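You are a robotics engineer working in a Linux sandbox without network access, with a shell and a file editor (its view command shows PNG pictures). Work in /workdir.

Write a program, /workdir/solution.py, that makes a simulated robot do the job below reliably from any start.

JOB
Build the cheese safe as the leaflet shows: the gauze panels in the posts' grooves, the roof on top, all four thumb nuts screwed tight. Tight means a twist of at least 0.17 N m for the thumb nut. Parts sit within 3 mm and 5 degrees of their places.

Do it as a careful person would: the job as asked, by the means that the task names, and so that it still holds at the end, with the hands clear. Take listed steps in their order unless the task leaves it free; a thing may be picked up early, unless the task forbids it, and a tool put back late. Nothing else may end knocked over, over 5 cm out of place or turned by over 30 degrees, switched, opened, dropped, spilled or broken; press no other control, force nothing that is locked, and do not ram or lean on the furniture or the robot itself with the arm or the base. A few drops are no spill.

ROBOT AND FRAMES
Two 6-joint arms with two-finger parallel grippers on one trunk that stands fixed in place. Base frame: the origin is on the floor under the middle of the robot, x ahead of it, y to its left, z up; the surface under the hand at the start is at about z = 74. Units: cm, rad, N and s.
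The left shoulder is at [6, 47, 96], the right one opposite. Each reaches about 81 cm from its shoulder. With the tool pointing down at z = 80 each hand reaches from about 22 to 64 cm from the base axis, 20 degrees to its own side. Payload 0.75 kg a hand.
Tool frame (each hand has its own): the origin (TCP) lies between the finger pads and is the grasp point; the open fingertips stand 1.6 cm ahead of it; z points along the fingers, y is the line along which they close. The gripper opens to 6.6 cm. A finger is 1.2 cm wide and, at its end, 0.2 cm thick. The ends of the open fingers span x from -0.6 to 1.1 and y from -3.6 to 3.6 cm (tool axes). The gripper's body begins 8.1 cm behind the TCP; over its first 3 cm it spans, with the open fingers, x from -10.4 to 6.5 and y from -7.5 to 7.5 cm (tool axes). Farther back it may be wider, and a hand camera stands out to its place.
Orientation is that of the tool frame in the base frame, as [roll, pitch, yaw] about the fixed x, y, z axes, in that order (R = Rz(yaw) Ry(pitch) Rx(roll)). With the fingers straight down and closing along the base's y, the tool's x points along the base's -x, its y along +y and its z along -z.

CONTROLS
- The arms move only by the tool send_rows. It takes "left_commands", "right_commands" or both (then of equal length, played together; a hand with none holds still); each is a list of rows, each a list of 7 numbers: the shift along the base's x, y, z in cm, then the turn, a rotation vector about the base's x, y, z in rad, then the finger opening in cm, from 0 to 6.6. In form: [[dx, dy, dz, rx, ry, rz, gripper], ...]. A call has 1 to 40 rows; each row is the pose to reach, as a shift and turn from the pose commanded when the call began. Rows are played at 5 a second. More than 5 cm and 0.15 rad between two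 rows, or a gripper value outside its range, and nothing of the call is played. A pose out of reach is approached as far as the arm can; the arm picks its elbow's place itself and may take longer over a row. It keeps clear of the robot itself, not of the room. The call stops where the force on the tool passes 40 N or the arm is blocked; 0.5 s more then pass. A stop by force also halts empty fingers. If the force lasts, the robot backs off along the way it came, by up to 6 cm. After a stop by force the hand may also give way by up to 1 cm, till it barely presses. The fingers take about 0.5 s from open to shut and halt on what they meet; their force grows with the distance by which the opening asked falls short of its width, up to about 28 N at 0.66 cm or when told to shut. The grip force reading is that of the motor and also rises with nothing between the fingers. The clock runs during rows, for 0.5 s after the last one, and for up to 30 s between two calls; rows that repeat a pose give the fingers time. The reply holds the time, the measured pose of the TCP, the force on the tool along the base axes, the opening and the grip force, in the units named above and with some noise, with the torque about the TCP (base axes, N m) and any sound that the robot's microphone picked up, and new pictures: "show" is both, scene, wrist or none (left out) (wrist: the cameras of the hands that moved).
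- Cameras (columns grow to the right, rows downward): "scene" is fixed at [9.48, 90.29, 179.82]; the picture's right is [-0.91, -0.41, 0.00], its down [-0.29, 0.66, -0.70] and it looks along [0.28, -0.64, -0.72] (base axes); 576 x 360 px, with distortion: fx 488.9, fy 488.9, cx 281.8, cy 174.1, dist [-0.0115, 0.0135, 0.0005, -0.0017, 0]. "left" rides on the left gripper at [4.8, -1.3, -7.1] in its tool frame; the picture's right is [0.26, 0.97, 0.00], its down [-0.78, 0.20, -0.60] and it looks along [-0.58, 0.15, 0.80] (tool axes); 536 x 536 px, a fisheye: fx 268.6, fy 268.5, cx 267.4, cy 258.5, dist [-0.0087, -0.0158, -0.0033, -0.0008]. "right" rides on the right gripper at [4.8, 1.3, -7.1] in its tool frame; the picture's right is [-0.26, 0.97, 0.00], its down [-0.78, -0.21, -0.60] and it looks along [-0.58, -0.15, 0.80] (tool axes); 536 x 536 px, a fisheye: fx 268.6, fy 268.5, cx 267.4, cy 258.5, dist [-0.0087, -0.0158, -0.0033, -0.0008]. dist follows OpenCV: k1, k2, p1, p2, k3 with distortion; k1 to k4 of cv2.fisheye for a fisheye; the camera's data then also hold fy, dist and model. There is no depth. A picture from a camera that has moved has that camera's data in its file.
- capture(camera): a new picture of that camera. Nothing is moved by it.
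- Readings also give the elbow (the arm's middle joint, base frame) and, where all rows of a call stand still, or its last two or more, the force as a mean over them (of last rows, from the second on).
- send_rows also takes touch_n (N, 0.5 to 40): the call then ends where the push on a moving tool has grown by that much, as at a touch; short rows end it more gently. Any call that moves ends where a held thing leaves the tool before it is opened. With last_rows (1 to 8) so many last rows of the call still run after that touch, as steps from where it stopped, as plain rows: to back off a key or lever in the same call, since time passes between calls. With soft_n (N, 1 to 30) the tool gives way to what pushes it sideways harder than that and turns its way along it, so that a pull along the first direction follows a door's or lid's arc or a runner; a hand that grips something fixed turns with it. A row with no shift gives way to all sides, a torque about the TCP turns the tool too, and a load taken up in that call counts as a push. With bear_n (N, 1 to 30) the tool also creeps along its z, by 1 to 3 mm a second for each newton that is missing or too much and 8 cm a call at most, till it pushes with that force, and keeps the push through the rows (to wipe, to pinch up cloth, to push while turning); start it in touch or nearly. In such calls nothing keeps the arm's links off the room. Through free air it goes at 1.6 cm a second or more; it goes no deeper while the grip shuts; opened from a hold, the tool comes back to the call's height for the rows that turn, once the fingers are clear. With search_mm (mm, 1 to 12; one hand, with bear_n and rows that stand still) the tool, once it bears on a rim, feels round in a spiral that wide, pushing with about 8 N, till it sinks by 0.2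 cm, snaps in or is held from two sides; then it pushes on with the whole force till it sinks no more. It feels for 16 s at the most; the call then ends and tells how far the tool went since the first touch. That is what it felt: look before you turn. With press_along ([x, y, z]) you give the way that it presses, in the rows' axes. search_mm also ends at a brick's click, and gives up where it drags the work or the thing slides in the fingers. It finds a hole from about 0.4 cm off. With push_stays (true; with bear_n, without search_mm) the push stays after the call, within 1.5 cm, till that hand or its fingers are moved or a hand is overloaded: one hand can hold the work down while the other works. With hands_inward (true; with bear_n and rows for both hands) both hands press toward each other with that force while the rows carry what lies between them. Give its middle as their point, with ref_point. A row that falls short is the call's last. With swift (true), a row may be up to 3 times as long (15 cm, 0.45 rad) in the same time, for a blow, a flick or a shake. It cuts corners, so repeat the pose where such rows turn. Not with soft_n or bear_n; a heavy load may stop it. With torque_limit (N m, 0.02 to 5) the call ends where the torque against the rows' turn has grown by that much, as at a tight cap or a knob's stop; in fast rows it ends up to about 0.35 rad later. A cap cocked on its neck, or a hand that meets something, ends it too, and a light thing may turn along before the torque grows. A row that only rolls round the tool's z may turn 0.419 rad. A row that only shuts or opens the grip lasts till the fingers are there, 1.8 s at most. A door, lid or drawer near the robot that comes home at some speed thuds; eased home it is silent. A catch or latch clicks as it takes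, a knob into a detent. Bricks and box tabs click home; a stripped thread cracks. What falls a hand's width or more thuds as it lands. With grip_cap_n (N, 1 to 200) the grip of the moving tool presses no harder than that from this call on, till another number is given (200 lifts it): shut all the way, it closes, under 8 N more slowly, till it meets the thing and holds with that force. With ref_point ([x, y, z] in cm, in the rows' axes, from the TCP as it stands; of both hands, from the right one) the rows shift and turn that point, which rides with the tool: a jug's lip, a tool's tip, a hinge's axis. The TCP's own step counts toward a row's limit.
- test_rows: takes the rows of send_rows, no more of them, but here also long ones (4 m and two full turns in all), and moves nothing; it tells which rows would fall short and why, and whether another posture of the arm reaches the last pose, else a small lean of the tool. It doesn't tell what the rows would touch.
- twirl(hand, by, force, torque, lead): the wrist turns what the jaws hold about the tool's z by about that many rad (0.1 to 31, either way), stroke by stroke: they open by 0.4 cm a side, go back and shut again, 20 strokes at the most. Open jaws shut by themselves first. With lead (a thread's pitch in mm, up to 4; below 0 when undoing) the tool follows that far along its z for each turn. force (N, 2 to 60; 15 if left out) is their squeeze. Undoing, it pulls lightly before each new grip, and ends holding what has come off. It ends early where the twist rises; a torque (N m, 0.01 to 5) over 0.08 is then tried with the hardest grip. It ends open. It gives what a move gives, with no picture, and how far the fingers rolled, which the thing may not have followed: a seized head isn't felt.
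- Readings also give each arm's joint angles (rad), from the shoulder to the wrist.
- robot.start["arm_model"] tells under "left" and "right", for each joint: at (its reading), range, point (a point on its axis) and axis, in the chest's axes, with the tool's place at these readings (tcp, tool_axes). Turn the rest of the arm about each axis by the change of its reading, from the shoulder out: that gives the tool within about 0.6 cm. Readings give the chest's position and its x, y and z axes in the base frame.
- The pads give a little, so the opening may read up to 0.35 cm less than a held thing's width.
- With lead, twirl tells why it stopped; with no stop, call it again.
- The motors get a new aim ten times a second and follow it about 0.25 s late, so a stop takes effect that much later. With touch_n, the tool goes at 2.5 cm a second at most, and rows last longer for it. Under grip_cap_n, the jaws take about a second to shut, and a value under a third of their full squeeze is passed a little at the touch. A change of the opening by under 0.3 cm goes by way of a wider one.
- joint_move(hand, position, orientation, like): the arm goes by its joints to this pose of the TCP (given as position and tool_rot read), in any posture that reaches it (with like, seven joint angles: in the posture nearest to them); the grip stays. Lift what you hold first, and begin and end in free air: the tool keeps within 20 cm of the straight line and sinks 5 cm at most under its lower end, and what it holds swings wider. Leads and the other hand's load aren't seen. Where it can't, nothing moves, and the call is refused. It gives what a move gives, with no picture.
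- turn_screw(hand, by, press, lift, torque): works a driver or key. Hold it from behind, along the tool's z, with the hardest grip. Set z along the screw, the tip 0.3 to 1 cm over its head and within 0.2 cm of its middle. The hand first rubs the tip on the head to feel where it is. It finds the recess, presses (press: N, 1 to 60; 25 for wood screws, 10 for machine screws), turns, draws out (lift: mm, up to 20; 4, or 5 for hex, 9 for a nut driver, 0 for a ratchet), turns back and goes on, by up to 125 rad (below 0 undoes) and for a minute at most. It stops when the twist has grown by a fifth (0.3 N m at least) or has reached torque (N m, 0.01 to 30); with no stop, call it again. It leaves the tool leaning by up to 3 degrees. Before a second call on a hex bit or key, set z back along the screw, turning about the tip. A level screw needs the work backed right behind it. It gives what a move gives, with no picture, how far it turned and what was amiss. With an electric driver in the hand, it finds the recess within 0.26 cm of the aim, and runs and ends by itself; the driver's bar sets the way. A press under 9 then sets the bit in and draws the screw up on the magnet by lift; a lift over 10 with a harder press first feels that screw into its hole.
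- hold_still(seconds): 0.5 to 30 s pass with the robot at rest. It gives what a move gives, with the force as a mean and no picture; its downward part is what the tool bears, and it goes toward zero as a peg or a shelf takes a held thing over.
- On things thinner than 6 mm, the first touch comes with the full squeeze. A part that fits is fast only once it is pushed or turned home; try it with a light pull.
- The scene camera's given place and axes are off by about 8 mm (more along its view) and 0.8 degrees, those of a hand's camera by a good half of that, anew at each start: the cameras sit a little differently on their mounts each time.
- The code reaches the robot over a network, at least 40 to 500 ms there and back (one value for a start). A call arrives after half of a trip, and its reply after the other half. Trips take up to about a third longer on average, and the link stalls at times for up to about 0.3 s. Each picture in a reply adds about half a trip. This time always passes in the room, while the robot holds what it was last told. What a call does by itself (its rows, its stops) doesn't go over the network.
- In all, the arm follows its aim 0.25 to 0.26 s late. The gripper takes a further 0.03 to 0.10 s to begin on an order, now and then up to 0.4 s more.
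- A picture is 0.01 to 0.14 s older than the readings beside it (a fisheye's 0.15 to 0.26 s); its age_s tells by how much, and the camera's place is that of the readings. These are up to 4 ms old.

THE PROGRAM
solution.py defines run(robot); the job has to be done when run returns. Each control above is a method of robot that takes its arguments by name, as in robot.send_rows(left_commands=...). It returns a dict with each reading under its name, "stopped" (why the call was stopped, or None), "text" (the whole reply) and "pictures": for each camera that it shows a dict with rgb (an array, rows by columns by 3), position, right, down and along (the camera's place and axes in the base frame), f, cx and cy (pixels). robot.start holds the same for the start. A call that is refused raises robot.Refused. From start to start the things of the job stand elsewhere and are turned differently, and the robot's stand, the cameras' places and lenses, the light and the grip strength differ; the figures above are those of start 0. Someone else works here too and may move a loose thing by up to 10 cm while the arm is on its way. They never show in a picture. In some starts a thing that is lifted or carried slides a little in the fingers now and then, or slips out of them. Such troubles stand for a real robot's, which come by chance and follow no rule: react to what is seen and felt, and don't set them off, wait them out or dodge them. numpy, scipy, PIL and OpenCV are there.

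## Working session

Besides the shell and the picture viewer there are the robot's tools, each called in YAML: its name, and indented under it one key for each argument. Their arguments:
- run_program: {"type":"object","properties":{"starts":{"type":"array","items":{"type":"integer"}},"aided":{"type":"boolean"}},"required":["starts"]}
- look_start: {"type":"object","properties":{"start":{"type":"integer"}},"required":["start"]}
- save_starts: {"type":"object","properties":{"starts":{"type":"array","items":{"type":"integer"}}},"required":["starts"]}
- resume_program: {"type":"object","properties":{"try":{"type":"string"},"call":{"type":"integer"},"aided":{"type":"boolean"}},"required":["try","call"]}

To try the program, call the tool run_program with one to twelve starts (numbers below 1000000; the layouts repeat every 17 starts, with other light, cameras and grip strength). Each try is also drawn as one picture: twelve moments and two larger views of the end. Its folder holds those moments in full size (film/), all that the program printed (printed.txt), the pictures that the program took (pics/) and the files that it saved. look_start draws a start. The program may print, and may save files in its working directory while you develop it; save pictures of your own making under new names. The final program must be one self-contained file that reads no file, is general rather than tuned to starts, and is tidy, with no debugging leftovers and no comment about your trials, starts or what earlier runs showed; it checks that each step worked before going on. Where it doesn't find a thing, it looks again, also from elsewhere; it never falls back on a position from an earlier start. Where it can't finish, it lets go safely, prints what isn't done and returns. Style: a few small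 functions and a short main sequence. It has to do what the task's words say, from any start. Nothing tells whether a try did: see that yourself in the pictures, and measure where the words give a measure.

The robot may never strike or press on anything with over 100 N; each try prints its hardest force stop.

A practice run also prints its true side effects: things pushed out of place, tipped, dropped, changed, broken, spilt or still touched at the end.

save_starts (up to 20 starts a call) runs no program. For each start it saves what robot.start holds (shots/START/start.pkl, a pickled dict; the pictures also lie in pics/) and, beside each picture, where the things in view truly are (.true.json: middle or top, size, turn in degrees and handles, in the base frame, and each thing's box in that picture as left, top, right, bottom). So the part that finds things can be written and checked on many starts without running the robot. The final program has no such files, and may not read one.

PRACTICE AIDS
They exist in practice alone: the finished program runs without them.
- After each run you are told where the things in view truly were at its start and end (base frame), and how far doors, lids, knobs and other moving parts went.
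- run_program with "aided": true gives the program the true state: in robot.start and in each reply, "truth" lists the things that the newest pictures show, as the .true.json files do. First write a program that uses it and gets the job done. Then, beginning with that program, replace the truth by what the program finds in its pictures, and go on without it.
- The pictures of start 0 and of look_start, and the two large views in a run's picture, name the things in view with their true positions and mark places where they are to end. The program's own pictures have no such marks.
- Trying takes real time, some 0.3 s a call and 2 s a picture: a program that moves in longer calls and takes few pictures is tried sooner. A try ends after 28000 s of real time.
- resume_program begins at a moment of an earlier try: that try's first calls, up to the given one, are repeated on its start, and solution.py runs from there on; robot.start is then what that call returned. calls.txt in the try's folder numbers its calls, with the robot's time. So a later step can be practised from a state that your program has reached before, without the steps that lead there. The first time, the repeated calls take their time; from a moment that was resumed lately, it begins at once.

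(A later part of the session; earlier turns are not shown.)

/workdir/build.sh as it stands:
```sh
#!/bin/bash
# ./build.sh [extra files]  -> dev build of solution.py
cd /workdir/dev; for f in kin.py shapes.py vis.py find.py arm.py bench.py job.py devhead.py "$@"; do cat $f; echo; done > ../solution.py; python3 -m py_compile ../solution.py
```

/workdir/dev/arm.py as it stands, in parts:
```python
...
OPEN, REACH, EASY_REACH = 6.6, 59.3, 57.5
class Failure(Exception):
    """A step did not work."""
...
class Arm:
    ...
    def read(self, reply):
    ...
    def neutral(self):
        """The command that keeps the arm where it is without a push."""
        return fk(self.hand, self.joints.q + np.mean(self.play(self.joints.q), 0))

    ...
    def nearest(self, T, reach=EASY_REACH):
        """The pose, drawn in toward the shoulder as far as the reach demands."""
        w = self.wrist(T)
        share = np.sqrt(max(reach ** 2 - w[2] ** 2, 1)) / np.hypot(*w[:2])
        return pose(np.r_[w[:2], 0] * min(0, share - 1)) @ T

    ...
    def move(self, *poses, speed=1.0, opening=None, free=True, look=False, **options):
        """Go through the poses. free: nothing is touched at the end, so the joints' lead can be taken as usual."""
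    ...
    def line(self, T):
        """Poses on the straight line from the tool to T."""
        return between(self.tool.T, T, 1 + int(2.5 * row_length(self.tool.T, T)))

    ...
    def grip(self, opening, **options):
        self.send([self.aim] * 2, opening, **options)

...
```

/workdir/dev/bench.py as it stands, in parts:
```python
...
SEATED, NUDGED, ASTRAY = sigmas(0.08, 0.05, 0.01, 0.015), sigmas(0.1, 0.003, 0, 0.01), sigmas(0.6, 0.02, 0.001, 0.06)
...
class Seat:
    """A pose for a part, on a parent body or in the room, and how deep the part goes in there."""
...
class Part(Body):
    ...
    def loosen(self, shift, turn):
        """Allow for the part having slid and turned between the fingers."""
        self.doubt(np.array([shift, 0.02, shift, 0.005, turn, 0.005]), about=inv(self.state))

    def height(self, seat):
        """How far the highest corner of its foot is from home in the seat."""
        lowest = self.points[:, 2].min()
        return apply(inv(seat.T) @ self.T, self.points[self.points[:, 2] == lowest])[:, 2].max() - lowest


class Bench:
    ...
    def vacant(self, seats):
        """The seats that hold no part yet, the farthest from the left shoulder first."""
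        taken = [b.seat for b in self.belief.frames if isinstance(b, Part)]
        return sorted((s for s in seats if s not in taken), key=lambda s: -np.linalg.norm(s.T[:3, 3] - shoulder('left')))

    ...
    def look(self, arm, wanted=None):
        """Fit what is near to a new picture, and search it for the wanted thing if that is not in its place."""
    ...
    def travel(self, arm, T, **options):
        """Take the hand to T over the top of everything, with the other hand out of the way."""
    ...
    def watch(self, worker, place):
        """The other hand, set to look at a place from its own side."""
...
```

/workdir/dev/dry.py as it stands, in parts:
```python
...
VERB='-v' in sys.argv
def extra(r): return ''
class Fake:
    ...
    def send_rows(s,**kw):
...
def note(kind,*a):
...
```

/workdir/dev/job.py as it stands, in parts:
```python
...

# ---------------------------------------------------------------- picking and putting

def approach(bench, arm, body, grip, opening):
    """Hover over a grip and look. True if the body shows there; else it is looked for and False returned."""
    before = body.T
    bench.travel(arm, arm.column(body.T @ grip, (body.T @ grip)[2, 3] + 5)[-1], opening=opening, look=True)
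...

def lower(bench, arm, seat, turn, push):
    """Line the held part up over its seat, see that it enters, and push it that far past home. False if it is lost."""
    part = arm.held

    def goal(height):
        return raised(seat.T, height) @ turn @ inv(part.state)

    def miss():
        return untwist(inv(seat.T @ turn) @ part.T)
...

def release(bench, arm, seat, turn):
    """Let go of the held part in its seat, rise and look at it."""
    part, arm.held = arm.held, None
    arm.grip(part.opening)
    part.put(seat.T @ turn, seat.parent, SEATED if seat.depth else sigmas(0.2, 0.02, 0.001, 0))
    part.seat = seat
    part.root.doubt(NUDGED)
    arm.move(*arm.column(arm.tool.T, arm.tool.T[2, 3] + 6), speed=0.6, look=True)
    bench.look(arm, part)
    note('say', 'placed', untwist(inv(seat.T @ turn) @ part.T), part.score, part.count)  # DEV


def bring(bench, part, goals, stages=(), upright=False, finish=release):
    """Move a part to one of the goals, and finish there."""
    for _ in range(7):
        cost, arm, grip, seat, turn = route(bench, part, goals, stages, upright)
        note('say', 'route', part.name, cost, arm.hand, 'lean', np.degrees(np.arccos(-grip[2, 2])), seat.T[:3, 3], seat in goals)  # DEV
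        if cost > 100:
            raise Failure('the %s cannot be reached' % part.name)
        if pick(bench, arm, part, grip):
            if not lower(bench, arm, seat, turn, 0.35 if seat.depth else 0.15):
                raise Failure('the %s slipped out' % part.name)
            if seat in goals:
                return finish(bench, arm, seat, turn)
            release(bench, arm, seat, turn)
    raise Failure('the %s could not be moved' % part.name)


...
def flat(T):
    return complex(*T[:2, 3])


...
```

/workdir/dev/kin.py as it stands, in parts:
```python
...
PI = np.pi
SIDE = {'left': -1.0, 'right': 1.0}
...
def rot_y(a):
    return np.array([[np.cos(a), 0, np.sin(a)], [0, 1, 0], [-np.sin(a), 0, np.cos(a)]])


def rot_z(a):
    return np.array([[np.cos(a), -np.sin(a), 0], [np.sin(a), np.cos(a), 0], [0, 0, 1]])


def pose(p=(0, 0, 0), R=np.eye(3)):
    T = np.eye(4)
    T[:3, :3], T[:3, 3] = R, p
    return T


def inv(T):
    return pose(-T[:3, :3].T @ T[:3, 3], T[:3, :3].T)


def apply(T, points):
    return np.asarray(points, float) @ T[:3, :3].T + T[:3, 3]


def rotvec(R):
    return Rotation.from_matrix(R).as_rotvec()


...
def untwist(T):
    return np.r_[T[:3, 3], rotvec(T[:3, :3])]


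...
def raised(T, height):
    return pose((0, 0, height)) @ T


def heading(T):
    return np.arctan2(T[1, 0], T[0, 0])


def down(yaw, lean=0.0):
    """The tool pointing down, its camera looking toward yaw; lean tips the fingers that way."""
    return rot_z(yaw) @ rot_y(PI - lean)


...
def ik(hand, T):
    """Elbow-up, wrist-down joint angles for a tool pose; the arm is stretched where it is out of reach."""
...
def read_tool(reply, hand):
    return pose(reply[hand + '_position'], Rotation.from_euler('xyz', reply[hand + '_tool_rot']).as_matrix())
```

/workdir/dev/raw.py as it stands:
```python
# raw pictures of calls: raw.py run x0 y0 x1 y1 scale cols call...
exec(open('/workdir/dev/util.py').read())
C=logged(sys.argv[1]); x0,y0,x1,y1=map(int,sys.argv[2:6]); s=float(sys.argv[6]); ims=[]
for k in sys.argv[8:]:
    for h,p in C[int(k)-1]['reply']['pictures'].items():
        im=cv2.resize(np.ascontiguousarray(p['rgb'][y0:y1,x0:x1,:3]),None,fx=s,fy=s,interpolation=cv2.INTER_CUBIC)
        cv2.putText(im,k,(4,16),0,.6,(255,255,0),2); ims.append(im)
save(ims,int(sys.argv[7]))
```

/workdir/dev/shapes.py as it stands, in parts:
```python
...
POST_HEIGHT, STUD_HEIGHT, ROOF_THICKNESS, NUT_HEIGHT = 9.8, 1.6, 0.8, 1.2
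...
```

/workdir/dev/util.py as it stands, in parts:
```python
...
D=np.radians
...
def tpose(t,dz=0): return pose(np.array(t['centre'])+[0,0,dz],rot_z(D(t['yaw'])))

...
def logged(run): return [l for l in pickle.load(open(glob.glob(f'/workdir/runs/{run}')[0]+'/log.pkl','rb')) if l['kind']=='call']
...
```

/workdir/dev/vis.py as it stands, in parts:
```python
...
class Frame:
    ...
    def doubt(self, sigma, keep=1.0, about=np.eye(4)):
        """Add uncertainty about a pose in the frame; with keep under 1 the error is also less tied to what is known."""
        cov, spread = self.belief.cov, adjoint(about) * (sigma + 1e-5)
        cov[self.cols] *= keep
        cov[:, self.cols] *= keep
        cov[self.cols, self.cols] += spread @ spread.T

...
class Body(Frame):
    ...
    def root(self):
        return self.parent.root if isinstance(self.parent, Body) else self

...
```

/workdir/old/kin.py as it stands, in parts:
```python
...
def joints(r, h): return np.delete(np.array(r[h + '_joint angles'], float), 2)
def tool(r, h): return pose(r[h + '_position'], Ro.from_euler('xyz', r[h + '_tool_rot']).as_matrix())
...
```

```bash
cd /workdir; python3 - <<'E'
def sub(f,a,b,n=1):
    s=open(f).read(); assert a in s,(f,a); open(f,'w').write(s.replace(a,b) if n==0 else s.replace(a,b,n))
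s=open('dev/job.py').read()
a=s.index('def lower('); b=s.index('def release(')
s=s[:a]+'''def entry(part, depth):
    """Poses in the seat's frame that lead a part in. A panel goes in corner first and makes room for the other corner."""
    if part.name != 'panel':
        return [pose((0, 0, depth + z)) for z in (1.6, 0.7, -0.9 if depth else -0.15)]
    tilt = rot_y(0.45 / part.points[:, 0].max())
    return [pose((x, 0, depth + z), tilt) for x, z in ((-0.17, 1.8), (-0.17, 0), (0.25, -0.05), (0.25, -1.2))]


def lower(bench, arm, seat, turn):
    """Line the held part up over its seat, see that it enters, and push it home. False if it leaves the fingers."""
    part = arm.held
    steps = entry(part, seat.depth)

    def goal(step):
        return seat.T @ step @ turn @ inv(part.state)

    def observe(turned):
        part.loosen(0.05, turned)
        bench.look(arm, seat.parent)
        if part is bench.roof:
            bench.look(bench.watch(arm, seat.T[:3, 3]), seat.parent)
        note('say', 'at', part.name, untwist(inv(seat.T) @ part.T @ inv(turn)), part.height(seat), 'in hand', inv(part.state)[:3, 3], 'lean %.0f' % np.degrees(np.arccos(-part.state[2, 2])), arm.gap, arm.reply[arm.hand + '_contact_force'])  # DEV

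    def sinks(path, speed):
        arm.move(*map(goal, path), speed=speed, free=False, look=True)
        observe(0.08)
        return part.height(seat) < max(seat.depth - 0.35 if path[-1][2, 3] > 0 else 0.35, 0.35)

    for x, y in RETRIES:
        if np.linalg.norm((part.T - seat.T)[:2, 3]) > 2:
            bench.travel(arm, arm.nearest(goal(steps[0]), REACH - 0.5), look=True)
        else:
            arm.move(*arm.line(raised(arm.tool.T, (seat.T @ steps[0] - part.T)[2, 3])), goal(steps[0]), speed=0.4, look=True)
        observe(0.02)
        if abs(arm.gap - part.width) > 0.3:
            return False
        if np.linalg.norm((part.T - seat.T)[:2, 3]) < 2 and sinks([pose((x, y, 0)) @ step for step in steps], 0.15):
            if not seat.depth or sinks([pose((0, 0, z)) for z in np.linspace(steps[-1][2, 3], -0.35, 5)[1:]], 0.35):
                return True
        if seat.parent:
            seat.parent.root.doubt(NUDGED)
    raise Failure('the %s does not go into its place' % part.name)


'''+s[b:]
s=s.replace("lower(bench, arm, seat, turn, 0.35 if seat.depth else 0.15)","lower(bench, arm, seat, turn)")
s=s.replace('''# ---------------------------------------------------------------- picking and putting
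''','''# ---------------------------------------------------------------- picking and putting

RETRIES = ((0, 0), (0, 0), (0, 0.1), (0, -0.1), (0.1, 0), (-0.1, 0), (0, 0), (0.1, 0.17), (-0.1, -0.17), (0, 0))

''')
open('dev/job.py','w').write(s)
E
cat > dev/x2.py <<'E'
def place_base(bench): pass
def roll_aims(arm, start, angle, step=0.41):
    n = int(abs(angle) / step) + 1
    return [start @ pose(R=rot_z(angle * (k + 1) / n)) for k in range(n)]
def raw(arm, aims, openings, **options):
    rows = [[*(T[:3, 3] - arm.aim[:3, 3]), *rotvec(T[:3, :3] @ arm.aim[:3, :3].T), o] for T, o in zip(aims, openings)]
    arm.read(arm.robot.send_rows(**{arm.hand + '_commands': np.array(rows).tolist()}, **options))
    arm.aim, arm.opening, arm.stopped = aims[-1], openings[-1], arm.reply['stopped']
    if arm.stopped: arm.aim, arm.samples = arm.neutral(), 0
def report(tag, bench, arm, seat):
    r = arm.reply; t = r.get('truth') or []
    nut = [(x['centre'], x['yaw'], x['tilt']) for x in t if 'nut' in x['name'] and np.hypot(*(np.array(x['centre']) - seat.T[:3, 3])[:2]) < 2]
    roof = [(x['centre'], x['yaw']) for x in t if 'roof' in x['name']]
    say(tag, 'tz %.2f' % (-read_tool(r, arm.hand)[:3, 2] @ r[arm.hand + '_wrist_torque']), 'q6 %.3f' % arm.joints.q[5], 'lead6 %.0f' % (1e3 * (ik(arm.hand, arm.aim) - arm.joints.q)[5]),
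        'gap', arm.gap, r[arm.hand + '_grip_force'], 'tool', apply(inv(seat.T), arm.tool.T[:3, 3]), r[arm.hand + '_contact_force'], nut, roof, extra(r))
COUNT = [0]
def tighten(bench, arm, seat, turn):
    COUNT[0] += 1; s = SIDE[arm.hand]
    spin = lambda: s * ik(arm.hand, arm.aim)[5]
    report('set', bench, arm, seat)
    aims = roll_aims(arm, arm.aim, 2.85 - spin()); raw(arm, aims, [0] * len(aims), torque_limit=0.25, show='wrist'); report('first', bench, arm, seat)
    arm.grip(3.5)
    T = arm.tool.T.copy(); T[:3, 3] = seat.T[:3, 3] + (0, 0, 1.25); T[:3, :3] = down(heading(T) + PI)
    arm.move(T, speed=0.3, look=True); report('lowered', bench, arm, seat)
    try:
        for k in range(14):
            if COUNT[0] == 1:
                aims = [arm.aim] + roll_aims(arm, arm.aim, -2.85 - spin()); raw(arm, aims + aims[-1:] * 2, [3.5] * (len(aims) + 1) + [0]); report('back', bench, arm, seat)
                aims = roll_aims(arm, arm.aim, 5.7); raw(arm, aims, [0] * len(aims), torque_limit=0.15, show='wrist'); report('fwd', bench, arm, seat)
                if arm.stopped: break
            else:
                step, swift = (1.2, True) if k < 5 else (0.41, False)
                back = [arm.aim] + roll_aims(arm, arm.aim, -2.85 - spin(), step); back += back[-1:]
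                fwd = back[-1:] + roll_aims(arm, back[-1], 5.7, step)
                try: raw(arm, back + fwd, [3.5] * len(back) + [2.3] * len(fwd), show='wrist', swift=swift)
                except arm.robot.Refused as e: say('refused', e); continue
                report('light', bench, arm, seat)
                if k == 12: break
        aims = [arm.aim] + roll_aims(arm, arm.aim, -2 - spin()); raw(arm, aims + aims[-1:] * 2, [3.5] * (len(aims) + 1) + [0]); report('back', bench, arm, seat)
        if COUNT[0] == 1:
            for k in range(6):
                raw(arm, roll_aims(arm, arm.aim, 0.03), [0], show='wrist'); report('step', bench, arm, seat)
        else:
            aims = roll_aims(arm, arm.aim, 1.0, 0.04); raw(arm, aims, [0] * len(aims), torque_limit=0.22, show='wrist'); report('final', bench, arm, seat)
    except arm.robot.Refused as e: say('refused', e)
    release(bench, arm, seat, raised(turn, ROOF_THICKNESS - STUD_HEIGHT)); report('released', bench, arm, seat)
def set_nuts(bench):
    stages = [Seat(bench.roof, pose((x, y, ROOF_THICKNESS))) for x in (-3.5, 3.5) for y in (-5.5, 5.5)]
    for stud in bench.vacant(bench.studs)[2:]:
        nut = min((n for n in bench.nuts if n.seat not in bench.studs), key=lambda n: abs(flat(n.T) - flat(stud.T)))
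        bring(bench, nut, [stud], stages, upright=True, finish=tighten)
        note('state', bench)  # DEV
E
sed -i 's/^for L in \[int(a) for a in sys.argv\[1:\] if a!=.-v.\]:/for a in sys.argv[1:]:\n    if a.endswith(".py"): exec(open(a).read())\nfor L in [int(a) for a in sys.argv[1:] if a.isdigit()]:/' dev/dry.py
cat > /tmp/x.py <<'E'
def say(*a):
    if VERB: print(*map(fmt,a))
E
python3 dev/dry.py 9 dev/x2.py /tmp/x.py -v | tail -62 | cut -c1-200 | sed -n '1,12p;55,70p'; ./build.sh x2.py
```

```text
fwd tz -0.01 q6 -2.850 lead6 -0 gap 2.25 0.10 tool [-0.005 -0.002  1.25 ] [0.0, -0.2, 0.0] [] [] 
back tz -0.01 q6 2.850 lead6 -0 gap 2.25 0.10 tool [-0.005 -0.002  1.25 ] [0.0, -0.2, 0.0] [] [] 
fwd tz -0.01 q6 -2.850 lead6 -0 gap 2.25 0.10 tool [-0.005 -0.002  1.25 ] [0.0, -0.2, 0.0] [] [] 
back tz -0.01 q6 2.850 lead6 -0 gap 2.25 0.10 tool [-0.005 -0.002  1.25 ] [0.0, -0.2, 0.0] [] [] 
fwd tz -0.01 q6 -2.850 lead6 -0 gap 2.25 0.10 tool [-0.005 -0.002  1.25 ] [0.0, -0.2, 0.0] [] [] 
back tz -0.01 q6 2.850 lead6 -0 gap 2.25 0.10 tool [-0.005 -0.002  1.25 ] [0.0, -0.2, 0.0] [] [] 
fwd tz -0.01 q6 -2.850 lead6 -0 gap 2.25 0.10 tool [-0.005 -0.002  1.25 ] [0.0, -0.2, 0.0] [] [] 
back tz -0.01 q6 2.850 lead6 -0 gap 2.25 0.10 tool [-0.005 -0.002  1.25 ] [0.0, -0.2, 0.0] [] [] 
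fwd tz -0.01 q6 -2.850 lead6 -0 gap 2.25 0.10 tool [-0.005 -0.002  1.25 ] [0.0, -0.2, 0.0] [] [] 
back tz -0.01 q6 2.850 lead6 -0 gap 2.25 0.10 tool [-0.005 -0.002  1.25 ] [0.0, -0.2, 0.0] [] [] 
fwd tz -0.01 q6 -2.850 lead6 -0 gap 2.25 0.10 tool [-0.005 -0.002  1.25 ] [0.0, -0.2, 0.0] [] [] 
back tz -0.01 q6 2.850 lead6 -0 gap 2.25 0.10 tool [-0.005 -0.002  1.25 ] [0.0, -0.2, 0.0] [] [] 
light tz -0.01 q6 -2.850 lead6 -0 gap 2.30 0.10 tool [-0.005 -0.003  1.25 ] [0.0, -0.2, 0.0] [] [] 
light tz -0.01 q6 -2.850 lead6 -0 gap 2.30 0.10 tool [-0.005 -0.003  1.25 ] [0.0, -0.2, 0.0] [] [] 
light tz -0.01 q6 -2.850 lead6 -0 gap 2.30 0.10 tool [-0.005 -0.003  1.25 ] [0.0, -0.2, 0.0] [] [] 
back tz -0.01 q6 2.000 lead6 -0 gap 2.25 0.10 tool [-0.005 -0.003  1.25 ] [0.0, -0.2, 0.0] [] [] 
final tz -0.01 q6 1.000 lead6 0 gap 2.25 0.10 tool [-0.005 -0.003  1.25 ] [0.0, -0.2, 0.0] [] [] 
175 placed [-0.00 -0.00 0.00|-0 0 -0] 0.00 0
released tz -0.01 q6 1.000 lead6 0 gap 3.95 0.10 tool [-0.004 -0.002  7.25 ] [0.0, -0.2, 0.0] [] [] 
9 poL12:2 poL0:1 poL0:1 poL0:0 paL0:1 paL0:1 paL0:1 paL0:1 roL40:14 nuR30*:28 nuL0:7 nuR30*:31 nuL0:7 | t521 c176 v64 (np.float64(1.8), 'hand left c81 None') 4s
```

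run_program:
  starts: [60]
  aided: true

```text
start 60: the program ran to its end; ended at 562 s after 166 calls; force stops 0; side effects: none; picture: runs/020_start60/film.png
truly, at the start (base frame, cm): cheese safe base middle [38.7, 16.8, 75.0], turned -174.0 degrees; corner post middle [50.5, 47.4, 81.0], turned -92.0 degrees; corner post middle [50.3, 41.9, 81.0], turned -92.0 degrees; corner post middle [50.1, 36.4, 81.0], turned -92.0 degrees; corner post middle [49.9, 30.9, 81.0], turned -92.0 degrees; short gauze panel middle [25.9, 39.6, 79.3], turned -88.0 degrees; long gauze panel middle [30.7, 39.8, 79.3], turned -88.0 degrees; short gauze panel middle [35.5, 40.0, 79.3], turned -88.0 degrees; long gauze panel middle [40.3, 40.1, 79.3], turned -88.0 degrees; cheese safe roof middle [29.5, -15.1, 75.9], turned -98.0 degrees; thumb nut middle [56.0, -10.3, 74.6], turned -16.0 degrees; thumb nut middle [50.7, -33.1, 74.6], turned 157.0 degrees; thumb nut middle [53.2, -5.0, 74.6], turned 65.0 degrees; thumb nut middle [43.5, -5.9, 74.6], turned 90.0 degrees; panel holder middle [33.1, 39.9, 75.1], turned -88.0 degrees; post holder middle [50.2, 39.1, 75.0], turned -92.0 degrees
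truly, at the end (base frame, cm): cheese safe base middle [38.6, 16.5, 75.0], turned -173.0 degrees; corner post middle [47.9, 11.1, 81.1], turned 98.0 degrees; corner post middle [46.2, 24.0, 81.0], turned -173.0 degrees; corner post middle [29.3, 21.9, 81.1], turned -86.0 degrees; corner post middle [31.0, 9.0, 81.0], turned 7.0 degrees; short gauze panel middle [47.1, 17.6, 80.8], turned -83.0 degrees; long gauze panel middle [39.5, 10.0, 80.8], turned 7.0 degrees; short gauze panel middle [36.9, 16.1, 76.3], turned 3.0 degrees; long gauze panel middle [37.8, 23.0, 80.8], turned 8.0 degrees; cheese safe roof middle [38.6, 16.5, 87.7], turned 8.0 degrees; thumb nut middle [56.0, -10.3, 74.6], turned -16.0 degrees; thumb nut middle [50.7, -33.1, 74.6], turned 157.0 degrees; thumb nut middle [29.3, 21.9, 87.4], turned -95.0 degrees; thumb nut middle [31.0, 9.0, 87.7], turned -15.0 degrees; panel holder middle [33.1, 39.9, 75.1], turned -88.0 degrees; post holder middle [50.2, 39.1, 75.0], turned -92.0 degrees
calls 161 clock 562 real 1170 in calls 1078
```

```bash
cd /workdir; grep -v '  view' runs/020*/trace.txt | sed -n '/route panel/,$p' | cut -c1-300
```

```text
c45 t169 route panel 0.79 left lean 0.00 [47.09 17.34 75.96] True
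c48 t180 pick panel left [0.00 -0.02 0.03|-2 -0 0] 0.50
c50 t186 at panel [-0.08 -0.10 11.65|-4 67 6] 12.04 in hand [-0.02  0.01  9.11] lean 1 0.50 [5.4, -2.3, 7.4]
c51 t190 at panel [0.23 0.01 8.47|-1 71 -5] 8.89 in hand [-0.04  0.03  9.15] lean 1 0.50 [3.5, -2.6, 5.7]
c52 t195 at panel [-0.11 -0.01 0.04|-4 4 -6] 0.06 in hand [-0.03  0.02  9.15] lean 1 0.50 [4.4, -3.2, 13.3]
c54 t200 placed [0.04 -0.04 0.00|1 5 -3] 0.73 273
c54 t200 STATE 54
c54 t200 route panel 0.86 left lean 0.00 [39.25  9.95 75.96] True
c57 t209 pick panel left [0.01 -0.00 -0.04|1 2 -1] 0.48
c59 t216 at panel [-0.07 -0.03 11.37|1 39 -3] 11.67 in hand [0.03 0.05 9.34] lean 1 0.48 [2.8, -2.4, 5.6]
c60 t221 at panel [-0.44 -0.06 8.82|-2 135 3] 9.87 in hand [0.01 0.03 9.48] lean 4 0.48 [3.1, -4.6, 7.8]
c61 t225 at panel [-0.20 0.02 11.57|2 70 2] 12.12 in hand [0.   0.02 9.52] lean 4 0.48 [15.7, -17.4, 3.2]
c62 t230 at panel [0.23 -0.01 8.65|2 63 -2] 9.14 in hand [-0.01  0.02  9.55] lean 4 0.48 [3.0, -3.8, 4.7]
c63 t234 at panel [0.18 -0.08 0.05|2 -12 -2] 0.14 in hand [0.   0.03 9.56] lean 4 0.48 [2.4, -3.0, 12.3]
c65 t239 placed [-0.02 -0.06 0.00|-1 -3 2] 0.73 282
c65 t239 STATE 65
c65 t239 route panel 0.83 left lean 0.00 [37.95 22.9  75.97] True
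c68 t250 pick panel left [0.09 0.06 -0.02|-3 4 -4] 0.47
c70 t257 at panel [-0.20 0.03 11.44|-2 71 2] 12.00 in hand [-0.   -0.01  9.22] lean 1 0.47 [3.3, -2.9, 5.3]
c71 t262 at panel [0.30 -0.03 8.63|-4 59 2] 9.10 in hand [ 0.03 -0.02  9.27] lean 1 0.47 [2.2, -2.1, 5.8]
c72 t266 at panel [-0.17 0.10 -0.12|7 17 -5] 0.02 in hand [ 0.07 -0.03  9.29] lean 2 0.47 [0.9, -2.8, 11.3]
c74 t271 placed [-0.04 -0.04 0.01|1 -5 2] 0.78 225
c74 t271 STATE 74
c74 t271 route panel 0.72 left lean 0.00 [30.16 15.58 75.96] True
c77 t282 pick panel left [0.03 0.04 -0.03|-3 -1 -4] 0.50
c79 t287 at panel [-0.31 0.13 11.71|-1 78 -2] 12.16 in hand [-0.03 -0.02  9.2 ] lean 0 0.50 [3.5, -1.7, 5.9]
c80 t292 at panel [1.63 0.31 9.04|11 -78 0] 9.50 in hand [-0.01 -0.03  9.31] lean 8 0.50 [2.1, -0.2, 13.7]
c81 t296 at panel [0.02 -0.02 11.48|-3 51 7] 11.78 in hand [ 0.01 -0.05  9.34] lean 10 0.50 [-8.6, 13.5, -5.2]
c82 t300 at panel [0.79 0.09 8.92|8 16 6] 9.01 in hand [ 0.04 -0.06  9.36] lean 13 0.50 [2.3, -2.2, 10.5]
c83 t304 at panel [-0.76 0.46 -0.27|1 9 -30] -0.22 in hand [ 0.04 -0.06  9.36] lean 13 0.50 [0.3, 2.4, 7.4]
c85 t310 placed [0.00 0.09 0.00|-12 0 -1] 0.04 293
c85 t310 STATE 85
c85 t310 STATE 85
c85 t310 route roof 13.71 left lean 40.00 [38.43 16.19 85.76] True
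c88 t319 pick roof left [0.17 0.02 0.22|2 1 3] 1.78
c91 t332 at roof [-0.32 -0.05 3.05|5 -7 12] 3.16 in hand [-0.08 -0.    2.62] lean 39 1.78 [-1.1, -0.9, 2.9]
c93 t338 at roof [-0.11 -0.02 0.52|7 4 5] 0.62 in hand [-0.1  -0.02  2.62] lean 39 1.78 [-0.2, -1.3, 2.5]
c95 t343 at roof [0.05 -0.08 0.13|4 4 -0] 0.20 in hand [-0.06 -0.01  2.62] lean 40 1.78 [-1.4, -2.5, 8.4]
c97 t348 placed [0.00 -0.00 -0.00|0 0 0] 0.26 161
c97 t348 STATE 97
c97 t348 route nut 27.49 right lean 30.00 [35.75 10.29 86.55] False
c101 t360 pick nut right [-0.12 0.05 0.04|-0 -4 0] 2.25
c103 t366 at nut [0.18 0.07 1.26|-9 5 -12] 1.28 in hand [-0.08 -0.14  1.98] lean 30 2.25 [3.4, 3.4, 4.8]
c104 t370 at nut [0.04 -0.13 0.03|-2 -0 1] 0.03 in hand [-0.08 -0.14  1.98] lean 30 2.25 [2.8, 5.8, 8.0]
c106 t375 placed [-0.06 0.02 -0.00|-0 -0 -0] 0.44 68
c106 t375 route nut 6.55 left lean 0.00 [31.06  8.99 87.37] True
c110 t389 pick nut left [-0.12 -0.09 -0.15|-1 -7 1] 2.35
c112 t393 at nut [0.15 -0.03 1.76|-6 -3 2] 1.77 in hand [ 0.06 -0.1   2.1 ] lean 0 2.35 [2.7, -3.8, 5.4]
c113 t396 at nut [0.00 0.02 -0.05|-0 -0 -2] -0.05 in hand [ 0.06 -0.1   2.1 ] lean 0 2.35 [2.5, -3.2, 5.3]
c113 t396 set tz 0.08 q6 0.088 lead6 -4 gap 2.35 33.00 tool [ 0.06 -0.09  2.05] [2.5, -3.2, 5.3] [([31.1, 8.9, 88.1], 93.0, 0)] [([38.8, 16.6, 87.7], 8.0)] 
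c114 t401 first tz 0.02 q6 -2.846 lead6 -4 gap 2.34 32.80 tool [-0.05 -0.04  1.92] [-0.9, 2.2, 3.4] [([31.1, 8.9, 87.9], -74.0, 1)] [([38.8, 16.5, 87.7], 8.0)] 
c116 t404 lowered tz 0.00 q6 -2.846 lead6 2 gap 3.56 0.10 tool [-0.02 -0.1   1.37] [2.6, -3.7, 5.7] [([31.0, 9.0, 87.9], -74.0, 0)] [([38.7, 16.6, 87.7], 7.0)] 
c117 t409 back tz 0.01 q6 2.849 lead6 1 gap 2.40 33.00 tool [-0.06  0.06  1.02] [-3.3, 8.4, -0.3] [([31.0, 9.0, 87.9], -74.0, 0)] [([38.7, 16.6, 87.7], 7.0)] 
c118 t413 fwd tz 0.06 q6 -2.841 lead6 -9 gap 2.40 33.10 tool [-0.09  0.    0.93] [-4.4, 5.9, 0.3] [([31.0, 9.0, 87.8], -40.0, 0)] [([38.7, 16.6, 87.7], 7.0)] 
c119 t417 back tz 0.03 q6 2.855 lead6 -5 gap 2.35 33.30 tool [-0.18  0.01  0.92] [-2.3, 4.6, 1.0] [([30.9, 9.0, 87.8], -40.0, 1)] [([38.5, 16.5, 87.7], 7.0)] 
c120 t421   STOP stopped in row 14 (left hand): the torque grew by the amount asked; the commanded pose is now the measured one
c120 t421 fwd tz -0.06 q6 -2.707 lead6 0 gap 2.24 32.70 tool [0.02 0.06 0.89] [-1.5, 2.2, -1.8] [([31.0, 9.1, 87.7], -7.0, 0)] [([38.5, 16.5, 87.7], 8.0)] stopped in row 14 (left hand): the torque grew by the amount asked; the commanded pose is now the measured one
c121 t426 back tz 0.01 q6 2.015 lead6 -15 gap 2.24 33.20 tool [0.06 0.09 1.  ] [-3.1, 7.0, 0.4] [([31.0, 9.0, 87.7], -7.0, 0)] [([38.5, 16.4, 87.7], 7.0)] 
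c122 t427 step tz 0.04 q6 1.993 lead6 -23 gap 2.24 32.80 tool [0.05 0.08 1.01] [-4.6, 8.1, -0.5] [([31.0, 9.0, 87.7], -9.0, 0)] [([38.5, 16.4, 87.7], 7.0)] 
c123 t428 step tz -0.01 q6 1.964 lead6 -24 gap 2.24 32.60 tool [0.04 0.07 1.01] [-4.2, 5.0, -1.0] [([31.0, 9.0, 87.7], -10.0, 0)] [([38.5, 16.4, 87.7], 7.0)] 
c124 t429 step tz 0.06 q6 1.934 lead6 -24 gap 2.24 33.20 tool [0.03 0.07 1.01] [0.4, 0.4, 0.6] [([31.0, 8.9, 87.7], -12.0, 0)] [([38.5, 16.4, 87.7], 7.0)] 
c125 t430 step tz 0.08 q6 1.904 lead6 -24 gap 2.24 33.30 tool [0.02 0.07 1.  ] [0.5, -2.0, 1.5] [([31.0, 8.9, 87.7], -14.0, 0)] [([38.5, 16.4, 87.7], 7.0)] 
c126 t431 step tz 0.09 q6 1.875 lead6 -25 gap 2.24 33.00 tool [0.03 0.06 1.01] [0.5, -0.1, 2.1] [([31.0, 8.9, 87.7], -15.0, 0)] [([38.5, 16.4, 87.7], 7.0)] 
c127 t432 step tz 0.06 q6 1.847 lead6 -27 gap 2.24 33.20 tool [0.03 0.05 1.  ] [-0.3, 1.0, -0.2] [([31.0, 8.9, 87.7], -17.0, 0)] [([38.5, 16.4, 87.7], 7.0)] 
c129 t436 placed [0.06 0.10 0.00|-0 0 0] 0.39 51
c129 t436 released tz 0.00 q6 1.850 lead6 -3 gap 3.94 0.00 tool [0.04 0.18 6.85] [-0.6, 2.3, -8.2] [([31.0, 9.0, 87.7], -17.0, 0)] [([38.5, 16.4, 87.7], 7.0)] 
c129 t436 STATE 129
c129 t436 route nut 31.29 right lean 30.00 [35.9  10.42 86.65] False
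c133 t450 pick nut right [-0.06 -0.04 0.13|1 3 -2] 2.37
c135 t456 at nut [0.02 0.18 1.25|7 -4 2] 1.26 in hand [-0.15 -0.08  1.87] lean 30 2.36 [-5.1, -14.1, -0.6]
c136 t460 at nut [-0.06 -0.02 0.03|-2 3 -1] 0.03 in hand [-0.15 -0.08  1.87] lean 30 2.36 [0.6, -0.4, 6.9]
c138 t464 placed [0.11 -0.05 0.00|0 -0 0] 0.47 68
c138 t464 route nut 6.72 left lean 0.00 [29.25 21.6  87.39] True
c142 t478 pick nut left [-0.12 0.02 0.01|-1 -6 -5] 2.36
c144 t482 at nut [0.01 -0.17 1.70|-6 -4 -1] 1.70 in hand [ 0.06 -0.1   1.94] lean 0 2.36 [2.2, -3.2, 5.8]
c145 t486 at nut [0.06 -0.02 -0.10|-4 -5 -3] -0.09 in hand [ 0.06 -0.1   1.94] lean 0 2.36 [2.0, -4.0, 9.0]
c145 t486 set tz -0.00 q6 -0.081 lead6 -2 gap 2.36 33.10 tool [ 0.11 -0.11  1.84] [2.0, -4.0, 9.0] [([29.3, 21.9, 87.9], 70.0, 0)] [([38.6, 16.3, 87.7], 7.0)] 
c146 t489 first tz 0.11 q6 -2.836 lead6 -14 gap 2.33 33.60 tool [0.02 0.07 1.76] [-6.1, 7.0, 4.8] [([29.4, 21.8, 87.9], -89.0, 1)] [([38.6, 16.3, 87.7], 7.0)] 
c148 t492 lowered tz -0.01 q6 -2.848 lead6 8 gap 3.50 0.00 tool [0.03 0.01 1.31] [1.3, -0.1, 4.7] [([29.4, 21.9, 87.9], -89.0, 0)] [([38.5, 16.4, 87.7], 7.0)] 
c148 t492 refused row 2 steps farther than a row can; nothing moved
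c148 t492 refused row 2 steps farther than a row can; nothing moved
c148 t492 refused row 2 steps farther than a row can; nothing moved
c148 t492 refused row 2 steps farther than a row can; nothing moved
c148 t492 refused row 2 steps farther than a row can; nothing moved
c149 t501 light tz -0.00 q6 -2.843 lead6 -7 gap 2.36 2.00 tool [-0.02  0.08  1.05] [-2.3, 3.2, 0.7] [([29.3, 21.9, 87.8], -6.0, 0)] [([38.5, 16.4, 87.7], 7.0)] 
c150 t507   STOP stopped in row 20 (left hand): the held thing left the tool; the commanded pose is now the measured one
c150 t507 light tz -0.03 q6 2.462 lead6 0 gap 2.45 5.50 tool [-0.03  0.09  1.03] [-0.1, 0.2, 0.6] [([29.3, 21.9, 87.8], -7.0, 0)] [([38.5, 16.4, 87.7], 7.0)] stopped in row 20 (left hand): the held thing left the tool; the commanded pose is now the measured one
c151 t512 light tz 0.01 q6 -2.828 lead6 -22 gap 2.32 2.50 tool [-0.03  0.07  1.  ] [-3.0, 3.9, 0.8] [([29.3, 21.9, 87.7], 42.0, 0)] [([38.5, 16.4, 87.7], 7.0)] 
c152 t518   STOP stopped in row 20 (left hand): the held thing left the tool; the commanded pose is now the measured one
c152 t518 light tz 0.08 q6 2.371 lead6 0 gap 2.32 2.00 tool [-0.05  0.06  1.  ] [1.3, -1.8, 1.9] [([29.3, 21.9, 87.7], 19.0, 0)] [([38.5, 16.4, 87.7], 7.0)] stopped in row 20 (left hand): the held thing left the tool; the commanded pose is now the measured one
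c153 t523 light tz -0.08 q6 -2.813 lead6 -37 gap 2.45 5.10 tool [-0.03  0.02  0.92] [0.2, 0.9, 0.6] [([29.3, 21.8, 87.6], 55.0, 0)] [([38.5, 16.4, 87.7], 7.0)] 
c154 t530 light tz 0.04 q6 -2.805 lead6 -45 gap 2.43 6.20 tool [-0.04  0.02  1.03] [-1.9, 2.5, -0.3] [([29.4, 21.8, 87.6], 100.0, 0)] [([38.6, 16.5, 87.7], 8.0)] 
c155 t538 light tz 0.06 q6 -2.813 lead6 -37 gap 2.39 4.30 tool [-0.05  0.04  0.99] [-2.8, 2.1, -0.4] [([29.4, 21.8, 87.5], 134.0, 0)] [([38.6, 16.5, 87.7], 8.0)] 
c156 t545 light tz 0.09 q6 -2.806 lead6 -44 gap 2.46 8.00 tool [-0.05  0.12  0.93] [-2.3, 0.6, 0.1] [([29.3, 21.9, 87.4], -82.0, 0)] [([38.6, 16.5, 87.7], 8.0)] 
c157 t550 back tz -0.00 q6 2.037 lead6 -37 gap 2.31 32.90 tool [-0.04  0.2   1.  ] [-5.0, 6.4, -0.1] [([29.2, 21.9, 87.4], -82.0, 1)] [([38.5, 16.6, 87.8], 8.0)] 
c158 t554   STOP stopped in row 8 (left hand): the torque grew by the amount asked; the commanded pose is now the measured one
c158 t554 final tz 0.10 q6 1.794 lead6 0 gap 2.31 33.20 tool [0.05 0.21 1.02] [1.2, -0.7, 0.3] [([29.3, 21.9, 87.4], -96.0, 0)] [([38.5, 16.5, 87.8], 8.0)] stopped in row 8 (left hand): the torque grew by the amount asked; the commanded pose is now the measured one
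c160 t558 placed [-0.02 0.02 0.00|-0 -0 -0] 0.44 54
c160 t558 released tz 0.04 q6 1.782 lead6 -3 gap 3.92 0.00 tool [-0.06  0.31  6.76] [0.1, 1.4, -8.6] [([29.3, 21.9, 87.4], -95.0, 0)] [([38.6, 16.5, 87.7], 8.0)] 
c160 t558 STATE 160
c160 t558 STATE 160
```

View /workdir/runs/020_start60/film.png

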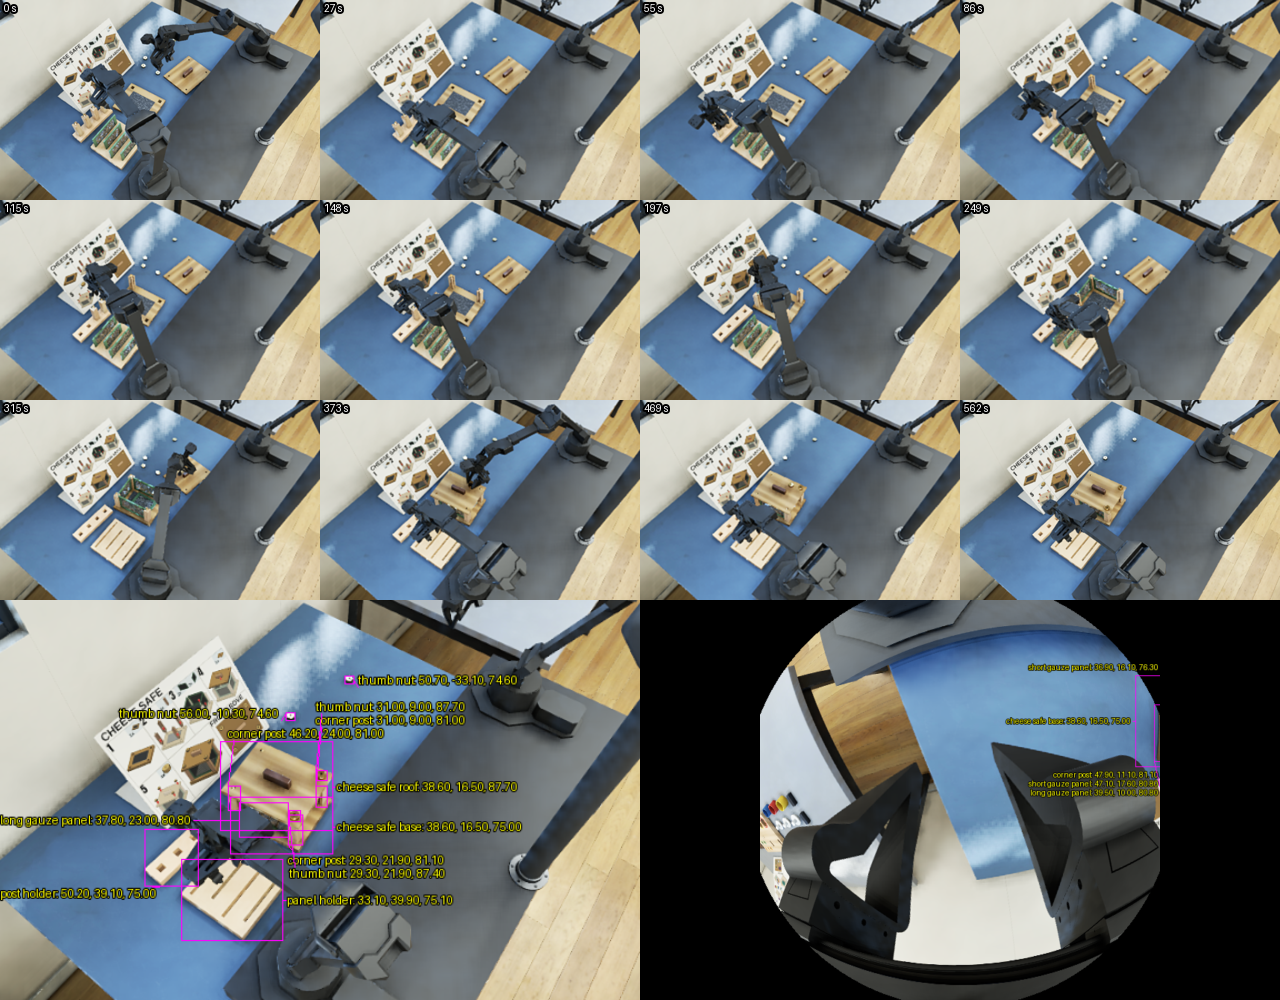

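```bash
cd /workdir; python3 - <<'E'
exec(open('/workdir/dev/util.py').read())
C=logged('020*')
for k in (50,51,52,59,60,61,62,63,70,71,72,79,80,81,82,83):
    t=C[k-1]['reply']['truth']; b=[x for x in t if 'base' in x['name']][0]; B=inv(tpose(b)@pose(R=rot_z(D(0))))
    print(k,b['centre'],b['yaw'],[ (x['name'][:4],x['centre'],x['yaw'],x['tilt']) for x in t if 'post' in x['name'] and 'holder' not in x['name'] or 'gauze' in x['name'] and (x['centre'][2]>83 or k==83)])
E
python3 dev/raw.py '020*' 130 0 430 260 2.6 3 79 80 81 82 83 85
```

```text
50 [38.8, 16.8, 75.0] -174.0 [('corn', [47.8, 11.1, 81.0], 95.0, 0), ('corn', [46.6, 24.1, 81.0], -175.0, 0), ('corn', [29.7, 22.4, 81.0], -85.0, 0), ('corn', [30.9, 9.5, 81.0], 5.0, 0), ('shor', [47.3, 17.9, 92.3], -84.0, 4)]
51 [38.8, 16.8, 75.0] -174.0 [('corn', [47.8, 11.1, 81.1], 95.0, 0), ('corn', [46.6, 24.3, 81.1], -175.0, 2), ('corn', [29.7, 22.4, 81.0], -85.0, 0), ('corn', [30.9, 9.5, 81.0], 5.0, 0), ('shor', [47.1, 18.2, 89.2], -85.0, 4)]
52 [38.8, 16.8, 75.0] -174.0 [('corn', [47.8, 11.1, 81.0], 96.0, 0), ('corn', [46.6, 24.1, 81.0], -176.0, 0), ('corn', [29.7, 22.4, 81.0], -85.0, 0), ('corn', [30.9, 9.5, 81.0], 5.0, 0)]
59 [38.8, 16.8, 75.0] -174.0 [('corn', [47.8, 11.1, 81.0], 96.0, 0), ('corn', [46.6, 24.1, 81.0], -176.0, 0), ('corn', [29.7, 22.4, 81.0], -85.0, 0), ('corn', [30.9, 9.5, 81.0], 5.0, 0), ('long', [39.3, 10.3, 92.0], 5.0, 3)]
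60 [38.8, 16.8, 75.0] -174.0 [('corn', [47.8, 11.1, 81.0], 96.0, 0), ('corn', [46.6, 24.1, 81.0], -176.0, 0), ('corn', [29.7, 22.4, 81.0], -85.0, 0), ('corn', [30.8, 9.5, 81.1], 5.0, 2), ('long', [39.4, 10.3, 89.5], 6.0, 8)]
61 [38.8, 16.8, 75.0] -174.0 [('corn', [47.8, 11.1, 81.0], 96.0, 0), ('corn', [46.6, 24.1, 81.0], -176.0, 0), ('corn', [29.7, 22.4, 81.0], -85.0, 0), ('corn', [30.9, 9.5, 81.0], 5.0, 0), ('long', [39.4, 10.3, 92.3], 6.0, 4)]
62 [38.8, 16.8, 75.0] -174.0 [('corn', [47.9, 11.1, 81.1], 96.0, 1), ('corn', [46.6, 24.1, 81.0], -176.0, 0), ('corn', [29.7, 22.4, 81.0], -85.0, 0), ('corn', [30.9, 9.5, 81.0], 5.0, 0), ('long', [39.8, 10.3, 89.4], 5.0, 4)]
63 [38.8, 16.8, 75.0] -174.0 [('corn', [47.8, 11.1, 81.1], 95.0, 0), ('corn', [46.6, 24.1, 81.0], -176.0, 0), ('corn', [29.7, 22.4, 81.0], -85.0, 0), ('corn', [30.9, 9.4, 81.1], 5.0, 0)]
70 [38.8, 16.8, 75.0] -174.0 [('corn', [47.8, 11.1, 81.0], 96.0, 0), ('corn', [46.6, 24.1, 81.0], -176.0, 0), ('corn', [29.7, 22.4, 81.0], -85.0, 0), ('corn', [30.9, 9.5, 81.0], 5.0, 0), ('long', [37.9, 23.2, 92.3], 6.0, 3)]
71 [38.8, 16.8, 75.0] -174.0 [('corn', [47.8, 11.1, 81.0], 96.0, 0), ('corn', [46.6, 24.1, 81.1], -176.0, 0), ('corn', [29.5, 22.4, 81.1], -84.0, 2), ('corn', [30.9, 9.5, 81.0], 5.0, 0), ('long', [37.5, 23.2, 89.6], 6.0, 2)]
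72 [38.8, 16.8, 75.0] -174.0 [('corn', [47.8, 11.1, 81.0], 96.0, 0), ('corn', [46.6, 24.0, 81.1], -174.0, 0), ('corn', [29.7, 22.4, 81.1], -85.0, 0), ('corn', [30.9, 9.5, 81.0], 5.0, 0)]
79 [38.8, 16.8, 75.0] -174.0 [('corn', [47.8, 11.1, 81.0], 96.0, 0), ('corn', [46.6, 24.1, 81.0], -174.0, 0), ('corn', [29.7, 22.4, 81.0], -85.0, 0), ('corn', [30.9, 9.5, 81.0], 5.0, 0), ('shor', [30.4, 15.9, 92.6], -84.0, 4)]
80 [38.8, 16.8, 75.0] -174.0 [('corn', [47.9, 10.5, 81.2], 96.0, 7), ('corn', [46.6, 24.1, 81.1], -174.0, 0), ('corn', [29.7, 22.4, 81.0], -85.0, 0), ('corn', [31.0, 8.7, 81.2], 6.0, 8), ('shor', [30.6, 14.8, 90.2], -84.0, 7)]
81 [38.8, 16.8, 75.0] -174.0 [('corn', [47.8, 11.2, 81.0], 95.0, 0), ('corn', [46.6, 24.1, 81.0], -174.0, 0), ('corn', [29.7, 22.4, 81.0], -85.0, 0), ('corn', [30.9, 9.5, 81.0], 5.0, 0), ('shor', [30.3, 15.8, 92.7], -84.0, 1)]
82 [38.8, 16.8, 75.0] -174.0 [('corn', [47.9, 10.7, 81.1], 95.0, 4), ('corn', [46.6, 24.1, 81.1], -174.0, 0), ('corn', [29.7, 22.4, 81.0], -85.0, 0), ('corn', [31.0, 9.0, 81.1], 6.0, 5), ('shor', [30.4, 15.0, 90.3], -85.0, 5)]
83 [38.6, 16.5, 75.0] -173.0 [('corn', [48.0, 10.2, 81.2], 97.0, 10), ('corn', [46.2, 24.1, 81.1], -173.0, 0), ('corn', [29.3, 21.9, 81.1], -83.0, 0), ('corn', [31.2, 7.9, 81.3], 7.0, 11), ('shor', [47.0, 17.6, 81.0], -83.0, 2), ('long', [39.5, 9.1, 81.0], 8.0, 10), ('shor', [30.7, 14.1, 83.2], -86.0, 66), ('long', [37.8, 23.0, 80.9], 7.0, 0)]
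```

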